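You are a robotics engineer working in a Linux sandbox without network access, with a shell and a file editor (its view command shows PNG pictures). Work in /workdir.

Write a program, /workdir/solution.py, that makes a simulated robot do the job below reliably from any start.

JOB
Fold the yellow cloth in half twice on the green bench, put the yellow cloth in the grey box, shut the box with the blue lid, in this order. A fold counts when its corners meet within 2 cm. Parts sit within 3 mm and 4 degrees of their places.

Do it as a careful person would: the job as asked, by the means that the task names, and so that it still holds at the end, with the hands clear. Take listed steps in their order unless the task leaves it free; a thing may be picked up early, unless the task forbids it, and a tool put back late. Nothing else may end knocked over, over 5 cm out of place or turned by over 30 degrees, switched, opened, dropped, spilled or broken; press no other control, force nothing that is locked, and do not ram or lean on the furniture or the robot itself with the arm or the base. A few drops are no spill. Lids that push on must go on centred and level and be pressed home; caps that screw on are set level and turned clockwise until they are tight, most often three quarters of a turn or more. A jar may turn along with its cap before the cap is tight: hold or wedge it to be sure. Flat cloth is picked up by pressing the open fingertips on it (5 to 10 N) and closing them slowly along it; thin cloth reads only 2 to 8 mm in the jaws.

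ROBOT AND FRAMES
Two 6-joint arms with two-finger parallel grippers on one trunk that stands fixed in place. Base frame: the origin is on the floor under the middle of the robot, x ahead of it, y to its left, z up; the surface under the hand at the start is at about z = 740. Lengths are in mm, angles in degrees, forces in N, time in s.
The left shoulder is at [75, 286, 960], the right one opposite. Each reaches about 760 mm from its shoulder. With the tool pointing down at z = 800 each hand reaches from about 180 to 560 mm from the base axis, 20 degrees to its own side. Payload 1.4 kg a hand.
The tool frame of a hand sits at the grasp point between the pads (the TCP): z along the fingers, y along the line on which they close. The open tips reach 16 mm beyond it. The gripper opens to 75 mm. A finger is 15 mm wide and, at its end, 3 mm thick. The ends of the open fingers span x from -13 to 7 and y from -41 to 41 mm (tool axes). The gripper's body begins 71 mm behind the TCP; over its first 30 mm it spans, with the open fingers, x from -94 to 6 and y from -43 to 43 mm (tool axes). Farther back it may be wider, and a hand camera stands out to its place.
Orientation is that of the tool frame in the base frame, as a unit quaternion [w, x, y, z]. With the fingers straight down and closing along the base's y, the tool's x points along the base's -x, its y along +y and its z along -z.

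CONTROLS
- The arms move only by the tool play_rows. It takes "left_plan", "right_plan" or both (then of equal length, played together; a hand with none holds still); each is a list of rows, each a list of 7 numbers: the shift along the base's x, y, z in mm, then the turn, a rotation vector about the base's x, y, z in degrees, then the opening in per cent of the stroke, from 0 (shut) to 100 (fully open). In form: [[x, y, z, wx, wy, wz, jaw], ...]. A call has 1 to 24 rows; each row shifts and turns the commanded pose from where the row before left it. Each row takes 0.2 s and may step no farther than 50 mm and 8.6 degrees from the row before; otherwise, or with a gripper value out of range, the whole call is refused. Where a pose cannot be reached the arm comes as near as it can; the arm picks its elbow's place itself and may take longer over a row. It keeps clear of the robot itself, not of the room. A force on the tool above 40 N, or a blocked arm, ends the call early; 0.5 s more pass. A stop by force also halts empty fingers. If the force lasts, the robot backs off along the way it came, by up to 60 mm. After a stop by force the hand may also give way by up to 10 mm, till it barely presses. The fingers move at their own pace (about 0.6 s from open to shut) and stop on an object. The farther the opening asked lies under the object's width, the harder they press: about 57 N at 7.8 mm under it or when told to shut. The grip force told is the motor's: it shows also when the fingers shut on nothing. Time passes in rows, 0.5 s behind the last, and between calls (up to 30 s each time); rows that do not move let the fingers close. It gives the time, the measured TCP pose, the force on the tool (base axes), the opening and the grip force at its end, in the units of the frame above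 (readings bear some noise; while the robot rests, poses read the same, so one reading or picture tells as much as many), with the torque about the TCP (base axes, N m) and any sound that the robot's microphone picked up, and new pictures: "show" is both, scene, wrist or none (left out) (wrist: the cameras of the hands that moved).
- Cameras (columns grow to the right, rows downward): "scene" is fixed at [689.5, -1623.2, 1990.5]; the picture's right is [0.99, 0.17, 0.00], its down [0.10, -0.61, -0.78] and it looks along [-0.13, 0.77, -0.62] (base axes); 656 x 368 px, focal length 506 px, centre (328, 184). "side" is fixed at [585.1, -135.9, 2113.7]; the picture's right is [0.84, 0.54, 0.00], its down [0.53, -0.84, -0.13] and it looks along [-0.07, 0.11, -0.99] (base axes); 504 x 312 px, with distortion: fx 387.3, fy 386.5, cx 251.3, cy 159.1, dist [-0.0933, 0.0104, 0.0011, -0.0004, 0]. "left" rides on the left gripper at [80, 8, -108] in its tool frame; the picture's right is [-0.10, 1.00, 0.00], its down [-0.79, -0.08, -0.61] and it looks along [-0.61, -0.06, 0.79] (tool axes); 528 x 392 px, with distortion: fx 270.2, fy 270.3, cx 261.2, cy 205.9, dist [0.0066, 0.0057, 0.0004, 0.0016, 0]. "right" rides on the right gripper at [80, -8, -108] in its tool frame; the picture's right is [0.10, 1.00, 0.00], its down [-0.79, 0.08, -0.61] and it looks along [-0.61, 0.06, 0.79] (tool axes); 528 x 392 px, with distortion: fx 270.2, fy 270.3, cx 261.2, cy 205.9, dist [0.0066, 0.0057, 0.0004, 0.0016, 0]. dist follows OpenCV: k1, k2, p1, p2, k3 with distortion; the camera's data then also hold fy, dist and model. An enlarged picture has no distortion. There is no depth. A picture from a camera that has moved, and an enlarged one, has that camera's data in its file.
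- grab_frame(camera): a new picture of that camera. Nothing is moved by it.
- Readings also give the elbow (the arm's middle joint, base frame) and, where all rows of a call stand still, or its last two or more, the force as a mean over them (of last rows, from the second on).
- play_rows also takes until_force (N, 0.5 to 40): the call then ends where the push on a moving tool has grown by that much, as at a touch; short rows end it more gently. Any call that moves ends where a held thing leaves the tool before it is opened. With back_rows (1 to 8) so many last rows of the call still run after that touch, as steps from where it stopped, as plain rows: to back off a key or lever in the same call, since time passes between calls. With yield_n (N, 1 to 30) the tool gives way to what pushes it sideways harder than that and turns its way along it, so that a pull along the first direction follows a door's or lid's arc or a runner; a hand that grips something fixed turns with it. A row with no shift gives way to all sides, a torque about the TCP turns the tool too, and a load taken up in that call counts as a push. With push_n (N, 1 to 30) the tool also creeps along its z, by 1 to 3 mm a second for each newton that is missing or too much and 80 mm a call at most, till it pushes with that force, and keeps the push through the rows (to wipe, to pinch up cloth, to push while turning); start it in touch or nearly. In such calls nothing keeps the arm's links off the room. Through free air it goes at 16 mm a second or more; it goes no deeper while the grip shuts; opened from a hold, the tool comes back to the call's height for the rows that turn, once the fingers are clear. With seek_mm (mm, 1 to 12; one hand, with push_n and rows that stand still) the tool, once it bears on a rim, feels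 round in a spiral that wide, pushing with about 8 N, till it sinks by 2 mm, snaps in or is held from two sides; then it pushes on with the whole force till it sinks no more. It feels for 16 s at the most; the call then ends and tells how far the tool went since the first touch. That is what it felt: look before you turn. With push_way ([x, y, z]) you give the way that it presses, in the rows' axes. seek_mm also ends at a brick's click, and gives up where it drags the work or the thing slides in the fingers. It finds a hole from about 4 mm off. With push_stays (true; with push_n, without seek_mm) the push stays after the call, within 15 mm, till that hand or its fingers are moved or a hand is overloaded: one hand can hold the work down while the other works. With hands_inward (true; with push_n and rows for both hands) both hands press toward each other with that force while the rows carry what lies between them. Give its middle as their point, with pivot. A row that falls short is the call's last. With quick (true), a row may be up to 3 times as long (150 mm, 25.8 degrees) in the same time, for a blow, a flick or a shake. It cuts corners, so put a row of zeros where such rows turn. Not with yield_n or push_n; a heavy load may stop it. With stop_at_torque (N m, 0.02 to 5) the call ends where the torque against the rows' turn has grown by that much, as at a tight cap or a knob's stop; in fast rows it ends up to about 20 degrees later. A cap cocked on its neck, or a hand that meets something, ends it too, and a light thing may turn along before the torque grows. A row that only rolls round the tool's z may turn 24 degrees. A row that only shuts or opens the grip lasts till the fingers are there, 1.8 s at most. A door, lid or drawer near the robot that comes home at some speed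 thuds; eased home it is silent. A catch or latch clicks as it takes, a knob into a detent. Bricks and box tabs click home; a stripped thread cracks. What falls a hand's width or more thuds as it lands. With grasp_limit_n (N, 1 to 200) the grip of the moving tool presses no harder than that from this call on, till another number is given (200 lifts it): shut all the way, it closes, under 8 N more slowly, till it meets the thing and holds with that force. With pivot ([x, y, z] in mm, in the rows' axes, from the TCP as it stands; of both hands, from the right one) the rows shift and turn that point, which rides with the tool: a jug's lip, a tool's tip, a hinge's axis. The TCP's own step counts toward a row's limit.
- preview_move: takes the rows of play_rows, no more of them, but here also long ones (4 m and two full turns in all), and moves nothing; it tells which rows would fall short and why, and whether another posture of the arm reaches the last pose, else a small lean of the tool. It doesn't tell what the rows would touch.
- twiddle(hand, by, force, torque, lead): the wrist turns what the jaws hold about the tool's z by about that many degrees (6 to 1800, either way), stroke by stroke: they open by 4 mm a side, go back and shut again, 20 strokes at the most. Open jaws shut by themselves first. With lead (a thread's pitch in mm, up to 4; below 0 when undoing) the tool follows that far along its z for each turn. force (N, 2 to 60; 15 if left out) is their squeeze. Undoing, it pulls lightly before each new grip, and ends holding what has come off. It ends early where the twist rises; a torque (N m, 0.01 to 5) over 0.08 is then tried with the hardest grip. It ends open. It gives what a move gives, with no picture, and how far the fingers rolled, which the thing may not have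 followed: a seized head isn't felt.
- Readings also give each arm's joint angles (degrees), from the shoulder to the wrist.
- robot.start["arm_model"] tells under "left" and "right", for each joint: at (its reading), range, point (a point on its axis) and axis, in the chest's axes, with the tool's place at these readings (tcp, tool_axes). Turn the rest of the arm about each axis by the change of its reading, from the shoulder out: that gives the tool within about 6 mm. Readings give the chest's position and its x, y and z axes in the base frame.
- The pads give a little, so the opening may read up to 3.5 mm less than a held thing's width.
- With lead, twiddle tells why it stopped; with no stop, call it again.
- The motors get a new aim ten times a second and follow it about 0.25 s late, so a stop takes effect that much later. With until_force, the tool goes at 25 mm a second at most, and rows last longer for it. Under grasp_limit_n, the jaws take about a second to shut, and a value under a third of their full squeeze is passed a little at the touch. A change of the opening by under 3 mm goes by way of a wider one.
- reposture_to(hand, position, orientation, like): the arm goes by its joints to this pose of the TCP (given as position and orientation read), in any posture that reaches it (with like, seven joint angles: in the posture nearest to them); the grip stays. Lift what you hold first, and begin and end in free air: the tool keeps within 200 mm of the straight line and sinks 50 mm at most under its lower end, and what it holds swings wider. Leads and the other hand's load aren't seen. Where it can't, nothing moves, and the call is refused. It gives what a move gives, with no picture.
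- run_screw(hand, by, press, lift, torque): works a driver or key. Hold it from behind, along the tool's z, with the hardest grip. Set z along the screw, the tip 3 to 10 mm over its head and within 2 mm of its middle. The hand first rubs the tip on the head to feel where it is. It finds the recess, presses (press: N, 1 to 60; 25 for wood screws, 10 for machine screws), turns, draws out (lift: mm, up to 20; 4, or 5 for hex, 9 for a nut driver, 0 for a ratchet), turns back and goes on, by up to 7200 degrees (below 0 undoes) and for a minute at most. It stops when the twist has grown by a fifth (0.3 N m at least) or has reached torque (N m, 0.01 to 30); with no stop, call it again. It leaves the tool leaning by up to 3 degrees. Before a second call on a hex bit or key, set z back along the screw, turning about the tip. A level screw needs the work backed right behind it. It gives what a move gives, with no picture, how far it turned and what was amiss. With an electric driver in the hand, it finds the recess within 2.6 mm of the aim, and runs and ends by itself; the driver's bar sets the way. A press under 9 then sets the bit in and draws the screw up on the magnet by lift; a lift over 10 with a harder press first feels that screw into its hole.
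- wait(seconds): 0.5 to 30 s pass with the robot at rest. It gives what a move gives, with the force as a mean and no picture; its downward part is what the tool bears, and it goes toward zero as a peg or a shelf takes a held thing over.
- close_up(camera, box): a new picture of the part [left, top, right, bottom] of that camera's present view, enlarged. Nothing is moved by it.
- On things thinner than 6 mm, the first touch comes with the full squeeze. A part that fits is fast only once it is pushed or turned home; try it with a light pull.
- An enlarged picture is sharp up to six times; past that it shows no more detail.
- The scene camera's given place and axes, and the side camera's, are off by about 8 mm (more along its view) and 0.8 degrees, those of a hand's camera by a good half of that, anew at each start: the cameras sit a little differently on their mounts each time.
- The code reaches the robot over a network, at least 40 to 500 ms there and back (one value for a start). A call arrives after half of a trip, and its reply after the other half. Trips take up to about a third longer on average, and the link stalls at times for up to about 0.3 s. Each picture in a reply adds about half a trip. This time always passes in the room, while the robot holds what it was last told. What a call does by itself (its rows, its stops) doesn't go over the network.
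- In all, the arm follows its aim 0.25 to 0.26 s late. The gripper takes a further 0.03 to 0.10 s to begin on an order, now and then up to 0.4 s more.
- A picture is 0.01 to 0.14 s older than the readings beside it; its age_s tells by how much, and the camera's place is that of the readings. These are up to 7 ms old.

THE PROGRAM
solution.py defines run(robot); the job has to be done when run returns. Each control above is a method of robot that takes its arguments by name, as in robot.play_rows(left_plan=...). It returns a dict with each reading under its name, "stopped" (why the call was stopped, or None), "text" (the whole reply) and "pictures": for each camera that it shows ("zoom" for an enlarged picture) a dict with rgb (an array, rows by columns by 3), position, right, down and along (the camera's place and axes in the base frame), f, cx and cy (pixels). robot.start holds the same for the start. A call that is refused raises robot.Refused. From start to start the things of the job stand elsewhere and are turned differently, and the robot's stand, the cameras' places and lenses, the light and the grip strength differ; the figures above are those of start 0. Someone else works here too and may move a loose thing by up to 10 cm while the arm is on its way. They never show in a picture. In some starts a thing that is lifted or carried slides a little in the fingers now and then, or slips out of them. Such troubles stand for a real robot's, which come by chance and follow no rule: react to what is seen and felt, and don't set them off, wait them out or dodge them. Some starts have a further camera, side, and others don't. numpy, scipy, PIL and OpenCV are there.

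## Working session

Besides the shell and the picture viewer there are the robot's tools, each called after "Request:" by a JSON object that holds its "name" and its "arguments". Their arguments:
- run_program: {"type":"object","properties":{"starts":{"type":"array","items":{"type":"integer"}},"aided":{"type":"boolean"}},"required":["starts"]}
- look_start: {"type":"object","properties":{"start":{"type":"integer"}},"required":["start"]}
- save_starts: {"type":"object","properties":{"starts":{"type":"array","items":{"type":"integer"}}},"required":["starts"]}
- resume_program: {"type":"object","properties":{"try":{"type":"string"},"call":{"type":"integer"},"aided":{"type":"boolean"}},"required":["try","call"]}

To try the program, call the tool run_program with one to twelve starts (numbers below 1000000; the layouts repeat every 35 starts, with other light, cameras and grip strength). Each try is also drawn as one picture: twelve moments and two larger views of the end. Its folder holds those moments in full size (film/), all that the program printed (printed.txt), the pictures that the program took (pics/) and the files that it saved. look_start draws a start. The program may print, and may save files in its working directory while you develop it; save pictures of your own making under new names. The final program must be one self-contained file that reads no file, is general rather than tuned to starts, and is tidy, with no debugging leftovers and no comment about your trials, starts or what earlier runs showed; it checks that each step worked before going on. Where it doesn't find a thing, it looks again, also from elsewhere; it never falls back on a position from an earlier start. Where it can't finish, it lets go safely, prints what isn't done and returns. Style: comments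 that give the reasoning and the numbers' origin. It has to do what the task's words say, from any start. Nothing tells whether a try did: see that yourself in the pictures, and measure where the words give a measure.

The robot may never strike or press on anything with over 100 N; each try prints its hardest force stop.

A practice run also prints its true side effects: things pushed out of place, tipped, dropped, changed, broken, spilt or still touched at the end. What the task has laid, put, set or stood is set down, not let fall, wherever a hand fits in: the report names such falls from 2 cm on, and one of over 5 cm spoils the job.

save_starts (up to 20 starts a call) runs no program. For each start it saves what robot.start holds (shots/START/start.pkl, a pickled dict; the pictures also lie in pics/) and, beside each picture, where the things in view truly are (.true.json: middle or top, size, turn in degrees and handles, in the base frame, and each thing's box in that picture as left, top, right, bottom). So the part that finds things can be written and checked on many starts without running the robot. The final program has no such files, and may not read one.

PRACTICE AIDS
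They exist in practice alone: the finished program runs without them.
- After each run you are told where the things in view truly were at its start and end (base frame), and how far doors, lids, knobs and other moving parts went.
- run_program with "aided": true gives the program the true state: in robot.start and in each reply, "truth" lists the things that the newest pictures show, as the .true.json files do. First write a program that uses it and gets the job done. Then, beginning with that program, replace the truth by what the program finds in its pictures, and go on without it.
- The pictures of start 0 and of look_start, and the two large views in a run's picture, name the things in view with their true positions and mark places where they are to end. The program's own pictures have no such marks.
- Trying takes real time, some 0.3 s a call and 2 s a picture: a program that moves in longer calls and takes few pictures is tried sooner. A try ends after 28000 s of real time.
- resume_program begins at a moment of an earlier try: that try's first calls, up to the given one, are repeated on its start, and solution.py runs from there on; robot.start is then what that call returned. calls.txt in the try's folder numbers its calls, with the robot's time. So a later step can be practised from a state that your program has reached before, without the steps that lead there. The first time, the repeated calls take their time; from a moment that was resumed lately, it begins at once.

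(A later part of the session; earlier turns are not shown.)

View /workdir/dev/m.png

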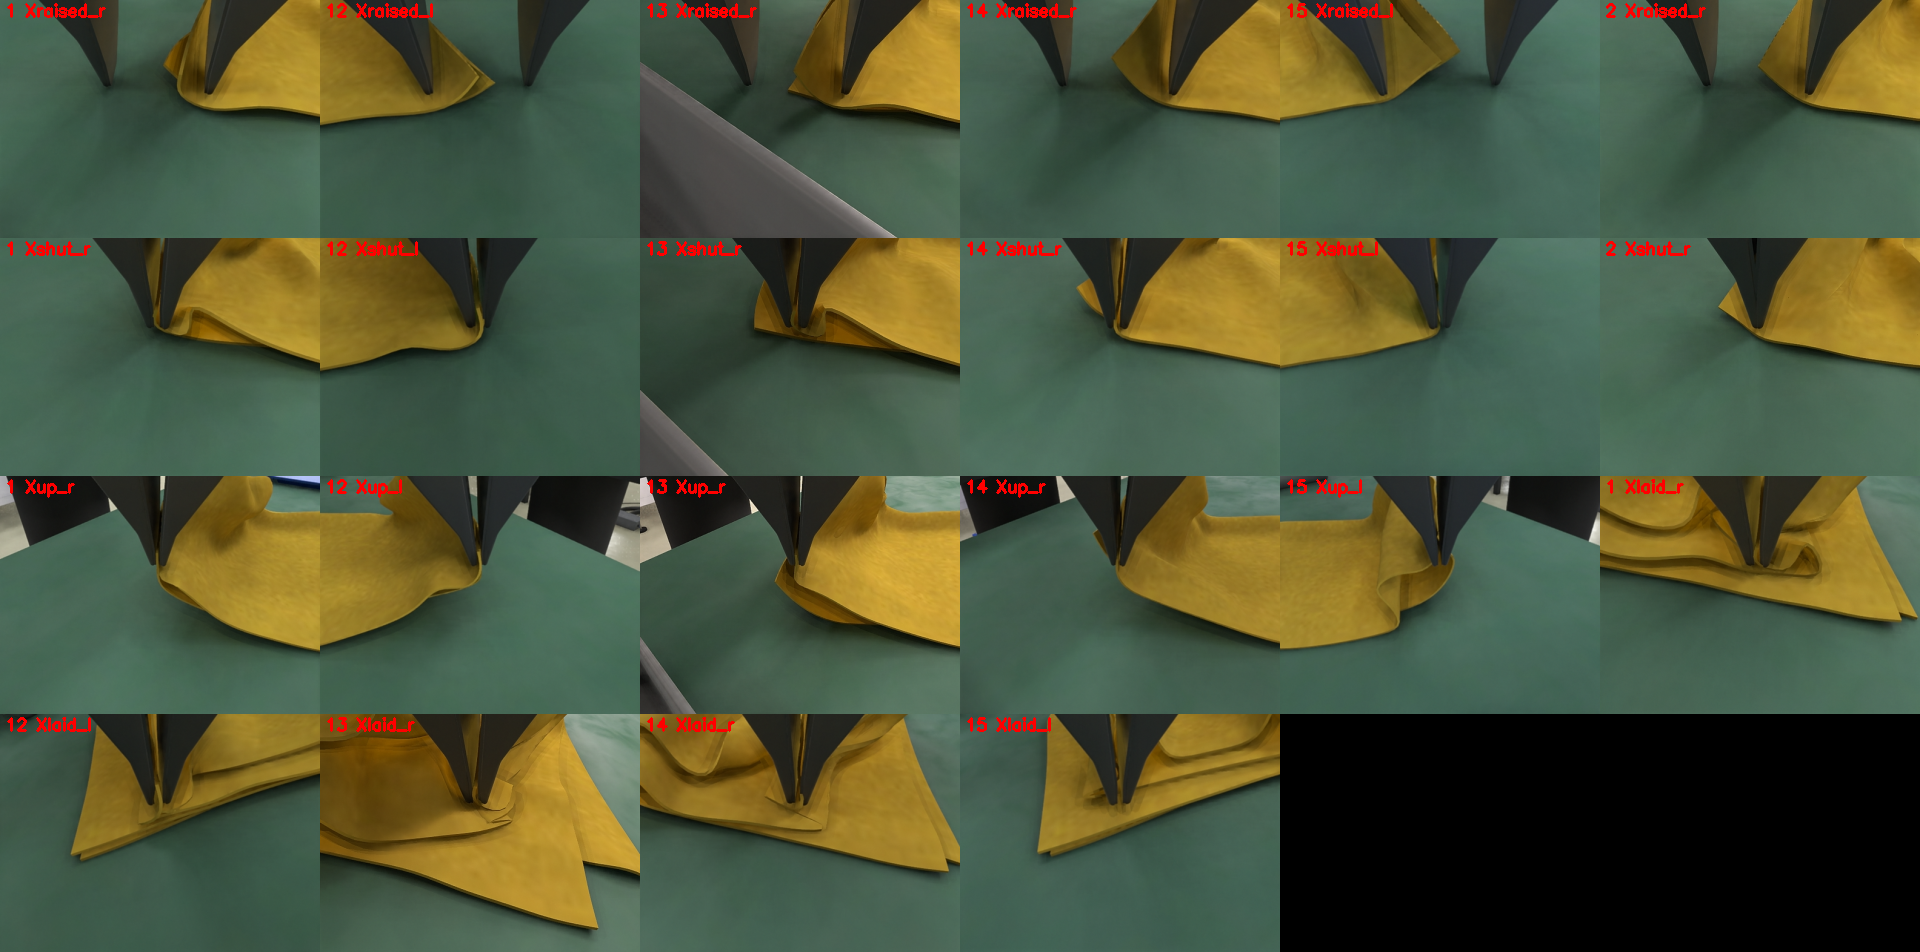

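```bash
cd /workdir && wc -l src/*.py dev/*.py && cat src/a_base.py
```

```text
   666 src/a_base.py
   481 src/b_job.py
   109 src/dbg.py
     1 dev/_ck.py
     1 dev/_p.py
    81 dev/an_cal.py
    13 dev/cams.py
   561 dev/core.py
    86 dev/dbg.py
    27 dev/e1.py
    19 dev/e10.py
    34 dev/e11.py
    12 dev/e12.py
    21 dev/e13.py
    33 dev/e14.py
    88 dev/e15.py
    44 dev/e16.py
    81 dev/e17.py
    90 dev/e18.py
    57 dev/e19.py
    41 dev/e2.py
    59 dev/e20.py
    41 dev/e21.py
   102 dev/e22.py
    46 dev/e23.py
     6 dev/e3.py
     5 dev/e4.py
    17 dev/e5.py
    33 dev/e6.py
     8 dev/e7.py
     7 dev/e8.py
    24 dev/e9.py
    21 dev/e_cal.py
    13 dev/ex.py
    24 dev/f1a.py
   149 dev/fold.py
    47 dev/kin.py
    11 dev/lay.py
    83 dev/lib0.py
    13 dev/list.py
    17 dev/mont.py
     7 dev/r22.py
    17 dev/t_away.py
    41 dev/t_cal.py
    15 dev/t_flip.py
    15 dev/t_k.py
    19 dev/t_plan.py
    13 dev/t_reach.py
    14 dev/t_spat.py
    32 dev/t_sq.py
     7 dev/t_x.py
    14 dev/tips.py
     6 dev/wrap.py
  3472 total
import math
import re
from collections import namedtuple

import cv2
import numpy as np
from scipy import ndimage
from scipy.spatial.transform import Rotation

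UP = np.array([0.0, 0.0, 1.0])
AHEAD = np.array([1.0, 0.0, 0.0])
DOWN = np.diag([-1.0, 1.0, -1.0])
JOINTS = [0, 1, 3, 4, 5, 6]
STROKE = 75.0
EMPTY = 0.8
TIP = np.array([4.0, 0.0, 16.0])
APEX = np.array([7.0, 38.5, 14.0])
STIFFNESS = np.array([80.0, 80.0, 80.0, 10.0, 10.0, 10.0])
ERROR_MEAN = np.r_[np.zeros(6), 0.04, 0.06, 0.45, np.zeros(9)]
ERROR_SIGMA = np.r_[1.5, 1.5, 1.5, 3, 3, 3, 0.03, 0.04, 0.2, 4, 4, 8, 0.5, 0.5, 0.5, 15, 15, 15]
PLAY = np.array([0.2, 0.15, 0.15, 0.25, 0.25, 0.3])
EASINGS = sorted((math.hypot(tilt, twist), tilt, twist) for tilt in range(-30, 55, 5) for twist in range(0, 40, 6))
EDGE_TERMS = 5
CELL = 4.0
GRID = np.stack(np.meshgrid(np.arange(140, 900, CELL), np.arange(-640, 640, CELL), 0.0, indexing="ij"), -1)[:, :, 0]

Slab = namedtuple("Slab", "name colour half radius depth top")
LID = Slab("lid", "blue", 102.0, 10.0, 3.0, 9.0)
BOX = Slab("box", "grey", 100.0, 9.0, 45.0, 45.0)


class Trouble(Exception):
    """A step did not work."""


def turn(degrees):
    return cv2.Rodrigues(np.radians(np.asarray(degrees, float)))[0]


def turn_vector(matrix):
    return np.degrees(Rotation.from_matrix(matrix).as_rotvec())


def unit(v):
    return np.asarray(v, float) / np.linalg.norm(v)


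def heading(degrees):
    return np.array([np.cos(np.radians(degrees)), np.sin(np.radians(degrees)), 0.0])


def bearing(v):
    return np.degrees(np.arctan2(v[1], v[0]))


def wrap(degrees, period=360.0):
    return (degrees + period / 2) % period - period / 2


def hand_axes(yaw=0.0, tilt=0.0):
    return turn([0, 0, yaw]) @ turn([0, -tilt, 0]) @ DOWN


def fit(blocks, mean, sigma, scales, first=None):
    x = np.array(mean if first is None else first, float)
    weight = 1.0 / np.asarray(sigma, float) ** 2
    for scale in scales:
        normal, slope = np.diag(weight), weight * (x - mean)
        for function, index in blocks:
            part = x[index]
            miss = function(part)
            if len(miss) == 0:
                continue
            jac = np.array([function(part + 1e-3 * e) - miss for e in np.eye(len(part))]).T / 1e-3
            trust = 1.0 / (1.0 + (miss / scale) ** 2)
            normal[np.ix_(index, index)] += jac.T @ (jac * trust[:, None])
            slope[index] += jac.T @ (trust * miss)
        x -= np.linalg.solve(normal, slope)
    return x


class Arm:
    def __init__(self, name, start):
        self.name = name
        self.side = 1 if name == "left" else -1
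        model, chest = start["arm_model"][name], np.array(start["chest position"])
        self.zero = np.array(model["at"])[JOINTS]
        self.limits = np.array(model["range"])[JOINTS]
        self.points = np.array(model["point"])[JOINTS] + chest
        self.axes = np.array([unit(a) for a in np.array(model["axis"])[JOINTS]])
        self.tool = (np.array(model["tcp"]) + chest,
                     Rotation.from_matrix(np.array(model["tool_axes"]).T).as_matrix())
        self.base = self.points[0]
        place, rot, points, _ = self.chain(np.array([0, 0, 90, 90, 90, 0]))
        self.shoulder = points[1] - self.base
        self.wrist = rot.T @ (np.array([points[5][0], place[1], points[4][2]]) - place)
        forearm = points[3] - points[2]
        self.lengths = points[2][2] - points[1][2], np.linalg.norm(forearm), points[3][2] - points[4][2]
        self.crook = math.atan2(forearm[2], forearm[0])
        self.errors = ERROR_MEAN.copy()
        self.trim = np.zeros(6)
        self.read(start)
        self.command = self.chain(self.angles)[:2]
        self.adrift = True
        self.jaw = self.width
        place, axes = camera_pose(start["pictures"][name])
        self.mount = (self.command[1].T @ (place - self.command[0]), self.command[1].T @ axes)

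    def read(self, reply):
        self.angles = np.array(reply[self.name + "_joint angles"])[JOINTS]
        self.width = reply[self.name + "_gripper_width"]
        self.force = np.array(reply.get(self.name + "_mean force", reply[self.name + "_ft_force"]))

    def chain(self, angles):
        rot, shift, points, axes = np.eye(3), np.zeros(3), [], []
        for point, axis, angle in zip(self.points, self.axes, angles - self.zero):
            points.append(rot @ point + shift)
            axes.append(rot @ axis)
            rot = rot @ turn(axis * angle)
            shift = points[-1] - rot @ point
        return rot @ self.tool[0] + shift, rot @ self.tool[1], np.array(points), np.array(axes)

    def moments(self, angles):
        place, rot, points, axes = self.chain(angles)
        masses = [(2, points[2], 9.0), (3, points[3], 8.0), (6, place + rot @ [-40, 0, -120], 12.0)]
        return np.array([sum(np.cross(at - points[j], -UP * newtons) @ axes[j] / 1000
                             for link, at, newtons in masses if link > j) for j in (1, 2, 3)])

    def slack(self, angles, errors=None, moments=None):
        errors = self.errors if errors is None else errors
        moments = self.moments(angles) if moments is None else moments
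        return errors[:6] + np.r_[0, errors[6:9] * moments, 0, 0]

    def pose(self):
        place, rot = self.chain(self.angles + self.slack(self.angles))[:2]
        return place + self.errors[15:], rot

    def tip(self):
        place, rot = self.pose()
        return place + rot @ TIP

    def lens(self, errors=None):
        errors = self.errors if errors is None else errors
        return self.mount[0] + self.mount[1] @ errors[9:12], self.mount[1] @ turn(errors[12:15])

    def camera(self, angles, errors=None, moments=None, play=0.0):
        errors = self.errors if errors is None else errors
        place, rot = self.chain(angles + self.slack(angles, errors, moments) + play)[:2]
        offset, axes = self.lens(errors)
        return place + errors[15:] + rot @ offset, rot @ axes

    def solve(self, place, rot, margin=0.0):
        wrist = place - self.errors[15:] + rot @ self.wrist - self.base
        swing = math.atan2(wrist[1], wrist[0])
        cos, sin = math.cos(swing), math.sin(swing)
        x, _, z = (np.array([[cos, sin, 0], [-sin, cos, 0], [0, 0, 1]]) @ rot).T
        pitch = math.atan2(z[0], z[2]) % (2 * math.pi)
        level = np.array([math.cos(pitch), 0, -math.sin(pitch)])
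        roll = math.atan2(x @ [-z[1] * math.sin(pitch), math.hypot(z[0], z[2]), -z[1] * math.cos(pitch)], x @ level)
        upper, fore, link = self.lengths
        out = math.hypot(wrist[0], wrist[1]) - self.shoulder[0] - link * math.sin(pitch)
        high = wrist[2] - self.shoulder[2] - link * math.cos(pitch)
        bend = (out ** 2 + high ** 2 - upper ** 2 - fore ** 2) / (2 * upper * fore)
        if abs(bend) > math.cos(math.radians(3 * margin)):
            return None
        bend = math.acos(bend)
        lift = math.atan2(out, high) - math.atan2(fore * math.sin(bend), upper + fore * math.cos(bend))
        elbow = bend + self.crook
        angles = np.degrees([-self.side * swing, lift, elbow, pitch - lift - elbow,
                             math.pi / 2 + self.side * math.asin(z[1]), -self.side * roll])
        inside = (angles > self.limits[:, 0] + margin).all() and (angles < self.limits[:, 1] - margin).all()
        return angles if inside else None

    def reaches(self, tip, rot, margin=6.0):
        place = tip - rot @ TIP
        camera, palm = place + rot @ self.mount[0] - self.base, place - 100 * rot[:, 2] - self.base
        clear = (camera[0] > 130 or camera[2] > -40) and palm[0] > 170
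        return clear and self.solve(place, rot, margin) is not None

    def ease(self, tip, rot, margin=6.0):
        """The reachable axes nearest to the wanted ones, and how far they differ."""
        swing = bearing(tip - self.base)
        back = -np.sign(wrap(bearing(-rot[:, 0]) - swing))
        for cost, tilt, twist in EASINGS:
            eased = turn(heading(swing - 90) * tilt) @ turn(UP * back * twist) @ rot
            if self.reaches(tip, eased, margin):
                return eased, cost
        return rot, np.inf

    def aim(self, tip, rot):
        angles = self.solve(tip - rot @ TIP, rot)
        if angles is None:
            raise Trouble(f"the {self.name} hand cannot reach {np.round(tip)}")
        return angles - self.slack(angles)

    def order(self, tip, rot, push=None):
        angles = self.aim(tip, rot)
        if push is not None:
            points, axes = self.chain(angles)[2:]
            angles = angles + np.degrees(np.cross(axes, tip - points) @ push / 1000 / STIFFNESS)
        return self.chain(angles + self.trim)[:2]


def camera_pose(picture):
    axes = np.c_[picture["right"], picture["down"], picture["along"]]
    return np.array(picture["position"], float), Rotation.from_matrix(axes).as_matrix()


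class View:
    def __init__(self, picture, arm=None):
        self.rgb = picture["rgb"]
        self.arm = arm
        self.angles = None if arm is None else arm.angles.copy()
        self.place, self.axes = camera_pose(picture) if arm is None else arm.camera(arm.angles)
        self.focal = picture["f"]
        self.matrix = np.array([[picture["f"], 0, picture["cx"] - 0.5],
                                [0, picture.get("fy", picture["f"]), picture["cy"] - 0.5], [0, 0, 1]])
        self.dist = np.array(picture.get("dist", np.zeros(5)), float)
        hsv = cv2.cvtColor(cv2.GaussianBlur(self.rgb, (0, 0), 0.7), cv2.COLOR_RGB2HSV).astype(int)
        hue, sat, val = 2 * hsv[..., 0], hsv[..., 1], hsv[..., 2]
        self.yellow = (hue > 32) & (hue < 70) & (sat > 145) & (val > 50)
        self.green = (hue > 100) & (hue < 190) & (sat > 45) & (val > 25)
        self.blue = (hue > 205) & (hue < 250) & (sat > 80) & (val > 40)
        self.grey = (sat < 60) & (val > 55) & ~self.green

    def rays(self, pixels):
        if len(pixels) == 0:
            return np.zeros((0, 3))
        flat = cv2.undistortPoints(np.array(pixels, float).reshape(-1, 1, 2), self.matrix, self.dist)
        return np.c_[flat.reshape(-1, 2), np.ones(len(pixels))]

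    def on_level(self, pixels, z):
        rays = self.rays(pixels) @ self.axes.T
        return self.place + rays * ((z - self.place[2]) / np.minimum(rays[:, 2:], -1e-3))

    def pixels(self, points):
        local = (np.asarray(points, float).reshape(-1, 3) - self.place) @ self.axes
        flat = local[:, :2] / np.maximum(local[:, 2:], 1e-6)
        ahead = (local[:, 2] > 1) & (np.abs(flat).max(axis=1) < 1.5)
        x, y = np.where(ahead[:, None], flat, 0.0).T
        k1, k2, p1, p2, k3 = self.dist
        r2 = x * x + y * y
        radial = 1 + r2 * (k1 + r2 * (k2 + r2 * k3))
        bent = np.c_[x * radial + 2 * p1 * x * y + p2 * (r2 + 2 * x * x),
                     y * radial + p1 * (r2 + 2 * y * y) + 2 * p2 * x * y]
        return np.where(ahead[:, None], bent * np.diag(self.matrix)[:2] + self.matrix[:2, 2], -1e4)

    def at(self, image, pixels, order=0):
        pixels = np.asarray(pixels)
        return ndimage.map_coordinates(image, [pixels[..., 1], pixels[..., 0]], order=order)

    def border(self, mask, outside, shade, every=5):
        """Sub-pixel points where the mask meets the outside mask."""
        labels, _ = ndimage.label(mask)
        mask = mask & (np.bincount(labels.ravel())[labels] > 300)
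        contours = cv2.findContours(mask.astype(np.uint8), cv2.RETR_EXTERNAL, cv2.CHAIN_APPROX_NONE)[0]
        if not contours:
            return np.zeros((0, 2))
        pixels = np.vstack([c[::every, 0] for c in contours])
        pixels = pixels[((pixels > 6) & (pixels < np.array(mask.shape[::-1]) - 7)).all(axis=1)]
        slope = np.dstack(np.gradient(cv2.GaussianBlur(mask.astype(np.float32), (0, 0), 2))[::-1])
        out = -slope[pixels[:, 1], pixels[:, 0]]
        out /= np.linalg.norm(out, axis=1, keepdims=True) + 1e-9
        keep = self.at(outside, pixels + 5 * out) & self.at(outside, pixels + 3 * out)
        pixels, out = pixels[keep], out[keep]
        steps = np.arange(-4, 4.01, 0.25)
        profile = self.at(shade, pixels[:, None] + steps[:, None] * out[:, None], 1)
        high, low = profile[:, :4].mean(axis=1), profile[:, -4:].mean(axis=1)
        share = np.clip((profile - low[:, None]) / (high - low + 1e-6)[:, None], 0, 1)
        return pixels + out * (0.25 * share.sum(axis=1) - 4.125)[:, None]

    def yellowness(self):
        return self.rgb.astype(np.float32) @ np.float32([1.0, 0.3, -0.8])

    def rim(self, mask, every=3):
        rgb = self.rgb.astype(np.float32)
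        return self.border(mask, self.green, rgb @ np.float32([0.5, -1.0, 0.5]), every)

    def cloth_border(self, every=5):
        return self.border(self.yellow, self.green, self.yellowness(), every)


def finger_apexes(view):
    """Pixels of the two finger ends, each only where cloth lies behind it."""
    arm, found = view.arm, {}
    shade = view.yellowness()
    for sign in (1, -1):
        local = (APEX * [1, sign, 1] - arm.mount[0]) @ arm.mount[1]
        u, v = np.round(view.matrix @ local / local[2])[:2].astype(int)
        left, top = u - 40, v - 35
        patch, cloth = shade[top:v + 35, left:u + 40], view.yellow[top:v + 35, left:u + 40]
        if cloth.mean() < 0.3:
            continue
        bright, dark = np.median(patch[cloth]), np.percentile(patch, 2)
        fine = cv2.resize(patch, None, fx=4, fy=4, interpolation=cv2.INTER_LINEAR)
        labels, _ = ndimage.label(fine < (bright + dark) / 2)
        lowest = labels[-1][labels[-1] > 0]
        if len(lowest) == 0:
            continue
        rows, columns = np.nonzero(labels == np.bincount(lowest).argmax())
        end = rows < rows.min() + 8
        apex = np.array([left + (columns[end].mean() + 0.5) / 4 - 0.5, top + rows.min() / 4 - 0.5])
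        around = np.linspace(np.pi, 2 * np.pi, 9)
        if rows.min() > 8 and np.ptp(columns[end]) < 40 and view.at(
                view.yellow, apex + 6 * np.c_[np.cos(around), np.sin(around)]).all():
< truncated lines 361-433 >
...corners[:, :2].ravel(), np.zeros(4 * EDGE_TERMS)],
            np.r_[np.full(8, 10.0), np.tile(4.0 / (1 + np.arange(EDGE_TERMS)), 4)], [20, 10, 6, 4, 3, 3])
    sheet = Sheet(np.c_[x[:8].reshape(4, 2), np.full(4, bench)], x[8:].reshape(4, -1))
    sheet.points = points
    return sheet


def calibrate(arms, views, corners, bench, bench_sigma=3.0):
    shape = 9 + 4 * EDGE_TERMS
    mean = [np.r_[corners[:, :2].ravel(), bench, np.zeros(4 * EDGE_TERMS)]]
    sigma = [np.r_[np.full(8, 50.0), bench_sigma, np.tile(10.0 / (1 + np.arange(EDGE_TERMS)), 4)]]
    own, blocks, edges = {}, [], []
    for arm in arms:
        own[arm] = sum(map(len, mean)) + np.arange(len(ERROR_MEAN))
        mean.append(ERROR_MEAN)
        sigma.append(ERROR_SIGMA)

    def edge_block(view, rays, moments):
        cameras = {}

        def miss(x):
            key = x[shape:].tobytes()
            if key not in cameras:
                cameras[key] = view.arm.camera(view.angles, x[shape:-6], moments, x[-6:])
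            place, axes = cameras[key]
            ways = rays @ axes.T
            depth = (x[8] + 1.5 - place[2]) / np.minimum(ways[:, 2], -0.05)
            off, normals = outline_miss(place[:2] + ways[:, :2] * depth[:, None],
                                        x[:8].reshape(4, 2), x[9:shape].reshape(4, -1))
            slant = np.abs(ways[:, 2]) / np.hypot(ways[:, 2], (ways[:, :2] * normals).sum(axis=1))
            return off * slant * view.focal / depth / 0.7
        return miss

    def apex_block(view, sign, ray):
        def miss(x):
            offset, axes = view.arm.lens(x)
            local = (APEX * [1, sign, 1] - offset) @ axes
            return (local[:2] / local[2] - ray[:2]) * view.focal / 0.7
        return miss

    def square(x):
        sides = np.linalg.norm(x.reshape(4, 2) - np.roll(x.reshape(4, 2), 1, axis=0), axis=1)
        return np.r_[(sides - sides.mean()) / 4, (np.linalg.norm(x[:2] - x[4:6]) - np.linalg.norm(x[2:4] - x[6:])) / 10]

    def anchor_block(arm):
        angles = np.mean([view.angles for view in views if view.arm is arm], axis=0)
        read, moments = arm.chain(angles)[0], arm.moments(angles)
        return lambda x: (arm.chain(angles + arm.slack(angles, x, moments))[0] + x[15:] - read) / 4

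    blocks += [(square, np.arange(8))] + [(anchor_block(arm), own[arm]) for arm in arms]
    for view in views:
        play = sum(map(len, mean)) + np.arange(6)
        mean.append(np.zeros(6))
        sigma.append(PLAY)
        pixels = view.cloth_border()
        near = np.linalg.norm(view.on_level(pixels, bench) - corners.mean(axis=0), axis=1) < 300
        edges.append((edge_block(view, view.rays(pixels[near]), view.arm.moments(view.angles)),
                      np.r_[np.arange(shape), own[view.arm], play]))
        blocks += [(apex_block(view, sign, view.rays([pixel])[0]), own[view.arm])
                   for sign, pixel in finger_apexes(view).items()]
    x = fit(edges + blocks, np.concatenate(mean), np.concatenate(sigma), [60, 40, 25, 15, 10, 6, 4, 3, 2, 2, 2, 2])
    for arm in arms:
        arm.errors = x[own[arm]]
    misses = [np.percentile(np.abs(f(x[i])), 75) * 0.7 if len(f(x[i])) else 0.0 for f, i in edges]
    play = np.abs([x[i[-6:]] / PLAY for _, i in edges]).max()
    note("calibrate", x[8], np.round(misses, 2).tolist(), play, len(blocks) - 3)  #D
    return Sheet(np.c_[x[:8].reshape(4, 2), np.full(4, x[8])], x[9:shape].reshape(4, -1)), max(misses) < 1.5 and play < 4


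def spot_slab(views, slab, height):
    """Rough pose of the box or lid: a square of its colour with green all round it."""
    inside, green, count = 0.0, 0.0, 1e-6
    for view in views:
        pixels = view.pixels(GRID + UP * height)
        own = view.at(view.grey | view.yellow if slab is BOX else view.blue, pixels)
        bare = view.at(view.green, pixels)
        inside, green, count = inside + own, green + bare, count + (own | bare)
    seen = (count > 0.5).reshape(GRID.shape[:2])
    inside, green = ((share / count).reshape(GRID.shape[:2]).astype(np.float32) for share in (inside, green))
    reach = np.arange(-38, 39) * CELL
    offsets = np.stack(np.meshgrid(reach, reach, 0.0, indexing="ij"), -1)[:, :, 0]
    best = 0.0, None
    for yaw in range(-42, 48, 6):
        out = np.abs(offsets @ turn(UP * yaw)).max(axis=-1) - slab.half
        core, ring = ((zone / zone.sum()).astype(np.float32) for zone in (out < -2, (out > 2) & (out < 18)))
        score = cv2.filter2D(inside, -1, core, borderType=cv2.BORDER_CONSTANT) * cv2.filter2D(
            green + 0.4 * ~seen, -1, ring, borderType=cv2.BORDER_CONSTANT)
        if score.max() > best[0]:
            best = score.max(), (GRID.reshape(-1, 3)[score.argmax()] + UP * height, turn(UP * yaw))
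    note("spot", slab.name, best[0], best[1] and (best[1][0], bearing(best[1][1][:, 0])))  #D
    return best[1] if best[0] > 0.3 else None


def trace_slab(views, slab, guess, sigma, gate=25.0):
    """Fits the silhouette; gives the pose and how many of the four sides were seen to fit."""
    rays = [view.rays(view.rim(getattr(view, slab.colour))) @ view.axes.T for view in views]
    eyes = np.vstack([np.tile(view.place, (len(own), 1)) for view, own in zip(views, rays)])
    rays = np.vstack(rays)
    steep = rays[:, 2] < -0.3
    eyes, rays = eyes[steep], rays[steep]

    def pose(x):
        return guess[0] + x[:3], turn(x[3:]) @ guess[1]

    def grazes(x):
        place, rot = pose(x)
        start, way = (eyes - place) @ rot, rays @ rot
        depth = (np.linspace(0, -slab.depth, 2 + int(slab.depth / 6)) - start[:, 2:]) / way[:, 2:]
        points = start[:, None, :2] + way[:, None, :2] * depth[..., None]
        corner = np.abs(points) - (slab.half - slab.radius)
        out = np.linalg.norm(np.maximum(corner, 0), axis=-1) + np.minimum(corner.max(axis=-1), 0) - slab.radius
        return out.min(axis=1), points[np.arange(len(out)), out.argmin(axis=1)]

    near = np.abs(grazes(np.zeros(6))[0]) < gate
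    eyes, rays = eyes[near], rays[near]
    x = fit([(lambda x: grazes(x)[0], np.arange(6))], np.zeros(6), sigma, [15, 10, 6, 3, 2, 1, 1, 0.7])
    out, points = grazes(x)
    points = points[np.abs(out) < 1.5]
    sides = np.bincount(np.round(np.arctan2(points[:, 1], points[:, 0]) / (np.pi / 2)).astype(int) % 4, minlength=4)
    note("trace", slab.name, pose(x)[0], turn_vector(pose(x)[1]), sides, len(out), np.round(np.median(np.abs(out)), 2) if len(out) else None)  #D
    return pose(x), int((sides >= 10).sum())


def between(a, b, t):
    return a[0] + t * (b[0] - a[0]), turn(t * turn_vector(b[1] @ a[1].T)) @ a[1]


def viewpoint(arm, target, distance, yaw, tilt=0.0, ahead=22.0):
    """A pose from which the hand camera sees the target, `ahead` degrees off the tool's z."""
    for extra in range(0, 60, 5):
        rot = turn(heading(bearing(target - arm.base) - 90) * extra) @ hand_axes(yaw, tilt)
        sight = rot @ [-np.sin(np.radians(ahead)), 0, np.cos(np.radians(ahead))]
        tip = target - distance * sight + rot @ (TIP - arm.mount[0])
        if arm.reaches(tip, rot):
            return tip, rot
    return None


class Rig:
    def __init__(self, robot):
        self.robot = robot
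        self.left, self.right = self.arms = [Arm(name, robot.start) for name in ("left", "right")]
        self.fixed = [name for name in ("scene", "side") if name in robot.start["pictures"]]
        self.bench = 740.0
        self.reply = robot.start
        self.free = np.zeros(GRID.shape[:2], bool)

    def play(self, commands, jaws=None, **options):
        """commands: arm -> list of commanded poses, one for each row."""
        count, done = len(next(iter(commands.values()))), 0
        while done < count:
            part, plans = range(done, min(done + 24, count)), {}
            for arm, poses in commands.items():
                rows = plans[arm.name + "_plan"] = []
                for k in part:
                    arm.jaw = arm.jaw if jaws is None else jaws[k]
                    step = np.r_[poses[k][0] - arm.command[0], turn_vector(poses[k][1] @ arm.command[1].T)]
                    step /= max(1.0, np.linalg.norm(step[:3]) / 49, np.linalg.norm(step[3:]) / 8.5)
                    rows.append([*step.tolist(), float(np.clip(100 * arm.jaw / STROKE, 0, 100))])
                    arm.command = arm.command[0] + step[:3], turn(step[3:]) @ arm.command[1]
            self.reply = self.robot.play_rows(**plans, **options)
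            for arm in self.arms:
                arm.read(self.reply)
            stopped, done = self.reply["stopped"] or "", part.stop
            if stopped or "out of reach" in self.reply["text"]:
                note("STOPPED", self.reply["time_s"], [k.replace("out of reach, approached as far as the arm can","short")[:105] for k in self.reply["text"].split("\n") if not re.match("(left|right|chest|time)[_ ][a-z_ ]*:|stops so|.*joints allow", k)], [a.width for a in commands])  #D
                for arm in commands:
                    if stopped or arm.name + " hand out of reach" in self.reply["text"]:
                        arm.command, arm.adrift = arm.chain(arm.angles)[:2], True
                row = re.search(r"row (\d+)", stopped)
                if not (row and "left the tool" in stopped and all(arm.width > EMPTY for arm in commands)):
                    return False
                done = min(part.start + int(row.group(1)), count - 1)
        return True

    def follow(self, tracks, speed, jaw=None, **options):
        """tracks: arm -> commanded poses to pass through; speed in mm/s."""
        tracks = {arm: [arm.command] + list(track) for arm, track in tracks.items()}
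        cost = np.max([[max(np.linalg.norm(b[0] - a[0]) / (0.2 * speed),
                            np.linalg.norm(turn_vector(b[1] @ a[1].T)) / min(8.0, 0.1 * speed), 1e-6)
                        for a, b in zip(track, track[1:])] for track in tracks.values()], axis=0)
        marks = np.r_[0, np.cumsum(cost)]
        pace = np.ones(int(np.ceil(marks[-1])) + 1)
        pace[0] = pace[-1] = 0.5
        where = np.interp(np.cumsum(pace) / pace.sum() * marks[-1], marks, np.arange(len(marks)))
        legs = np.minimum(where.astype(int), len(cost) - 1)
        commands = {arm: [between(track[k], track[k + 1], w - k) for k, w in zip(legs, where)]
                    for arm, track in tracks.items()}
        return self.play(commands, None if jaw is None else [jaw] * len(where), **options)

    def move(self, stations, speed=100.0, jaw=None):
        """stations: a list of dicts arm -> (tip, axes), passed in straight lines."""
        if not self.follow({arm: [arm.order(*poses[arm]) for poses in stations] for arm in stations[0]}, speed, jaw):
            raise Trouble("a move was cut short")

    def travel(self, goals, jaw=None):
        tracks = {}
        for arm, (tip, rot) in goals.items():
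            arm.trim = np.zeros(6)
            goal = arm.aim(tip, rot)
            track = [arm.chain(arm.angles + t * (goal - arm.angles))[:2] for t in np.linspace(0, 1, 9)]
            floor = min(track[0][0][2], track[-1][0][2])
            tracks[arm] = [(place + UP * max(0.0, floor - place[2]), axes) for place, axes in track[1:]]
        if not self.follow(tracks, 220.0, jaw):
            return False
        for arm in goals:
            if arm.adrift:
                self.anchor(arm)
        return True

    def allows(self, stations):
        """Asks the robot whether it would pass these stations clear of itself."""
        plans = {}
        for arm in stations[0]:
            if any(arm.solve(poses[arm][0] - poses[arm][1] @ TIP, poses[arm][1]) is None for poses in stations):
                return False
            track = [arm.command] + [arm.order(*poses[arm]) for poses in stations]
            plans[arm.name + "_plan"] = [[*(b[0] - a[0]).tolist(), *turn_vector(b[1] @ a[1].T).tolist(), min(100.0, 100 * arm.jaw / STROKE)]
                                         for a, b in zip(track, track[1:])]
        text = self.robot.preview_move(**plans)["text"]
        if "fall short" in text: note("preview", text[:150])  #D
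        return "fall short" not in text

    def anchor(self, arm):
        x, y, z, w = Rotation.from_matrix(arm.command[1]).as_quat()
        try:
            self.reply = self.robot.reposture_to(hand=arm.name, position=arm.command[0].tolist(), orientation=[w, x, y, z],
                                                 like=self.reply[arm.name + "_joint angles"])
        except self.robot.Refused:
            return
        arm.read(self.reply)
        arm.adrift = False

    def settle(self, poses, tolerance=1.0):
        for _ in range(3):
            off = {arm: pose for arm, pose in poses.items()
                   if np.linalg.norm((arm.tip() - pose[0]) * [1, 1, 0.5]) > tolerance
                   or np.linalg.norm(turn_vector(arm.pose()[1] @ pose[1].T)) > 0.5 * tolerance}
            if not off:
                break
            for arm, pose in off.items():
                arm.trim = np.clip(arm.trim + 0.8 * (arm.aim(*pose) - arm.angles), -2, 2)
            self.play({arm: [arm.order(*pose)] * 2 for arm, pose in off.items()})
        show(self, "settled", list(poses), poses)  #D

    def press(self, poses, force):
        tracks = {arm: [arm.order(tip - UP, rot), arm.order(tip, rot, -force * UP)] for arm, (tip, rot) in poses.items()}
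        if not self.follow(tracks, 40.0):
            raise Trouble("the hand met something on its way down")

    def hold(self, arms, jaws):
        return self.play({arm: [arm.command] * len(jaws) for arm in arms}, jaws)

    def home(self, arm):
        return np.array([280.0, arm.side * 330.0, self.bench + 220]), hand_axes()

    def look(self, arm):
        return View(self.robot.grab_frame(camera=arm.name)["pictures"][arm.name], arm)

    def look_fixed(self):
        return [View(self.robot.grab_frame(camera=name)["pictures"][name]) for name in self.fixed]

    def chart(self, views):
        free, taken = False, False
        for view in views:
            pixels = view.pixels(GRID + UP * self.bench)
            free = free | view.at(view.green | view.yellow, pixels)
            taken = taken | view.at(view.blue | view.grey, pixels)
        self.free = np.where(free | taken, free, self.free.ravel()).reshape(self.free.shape)

    def room(self):
        """A function: how far points lie inside the free part of the bench (below 0: outside)."""
        free = ndimage.binary_closing(self.free, iterations=2)
        depth = CELL * (ndimage.distance_transform_edt(free) - ndimage.distance_transform_edt(~free))
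        return lambda points: ndimage.map_coordinates(depth, ((points - GRID[0, 0])[:, :2] / CELL).T, order=1, mode="nearest")


def eased(poses):
    return {arm: (tip, arm.ease(tip, rot)[0]) for arm, (tip, rot) in poses.items()}


def shifted(poses, shift):
    return {arm: (tip + shift, rot) for arm, (tip, rot) in poses.items()}


def raised(poses, height):
    return eased(shifted(poses, UP * height))
```

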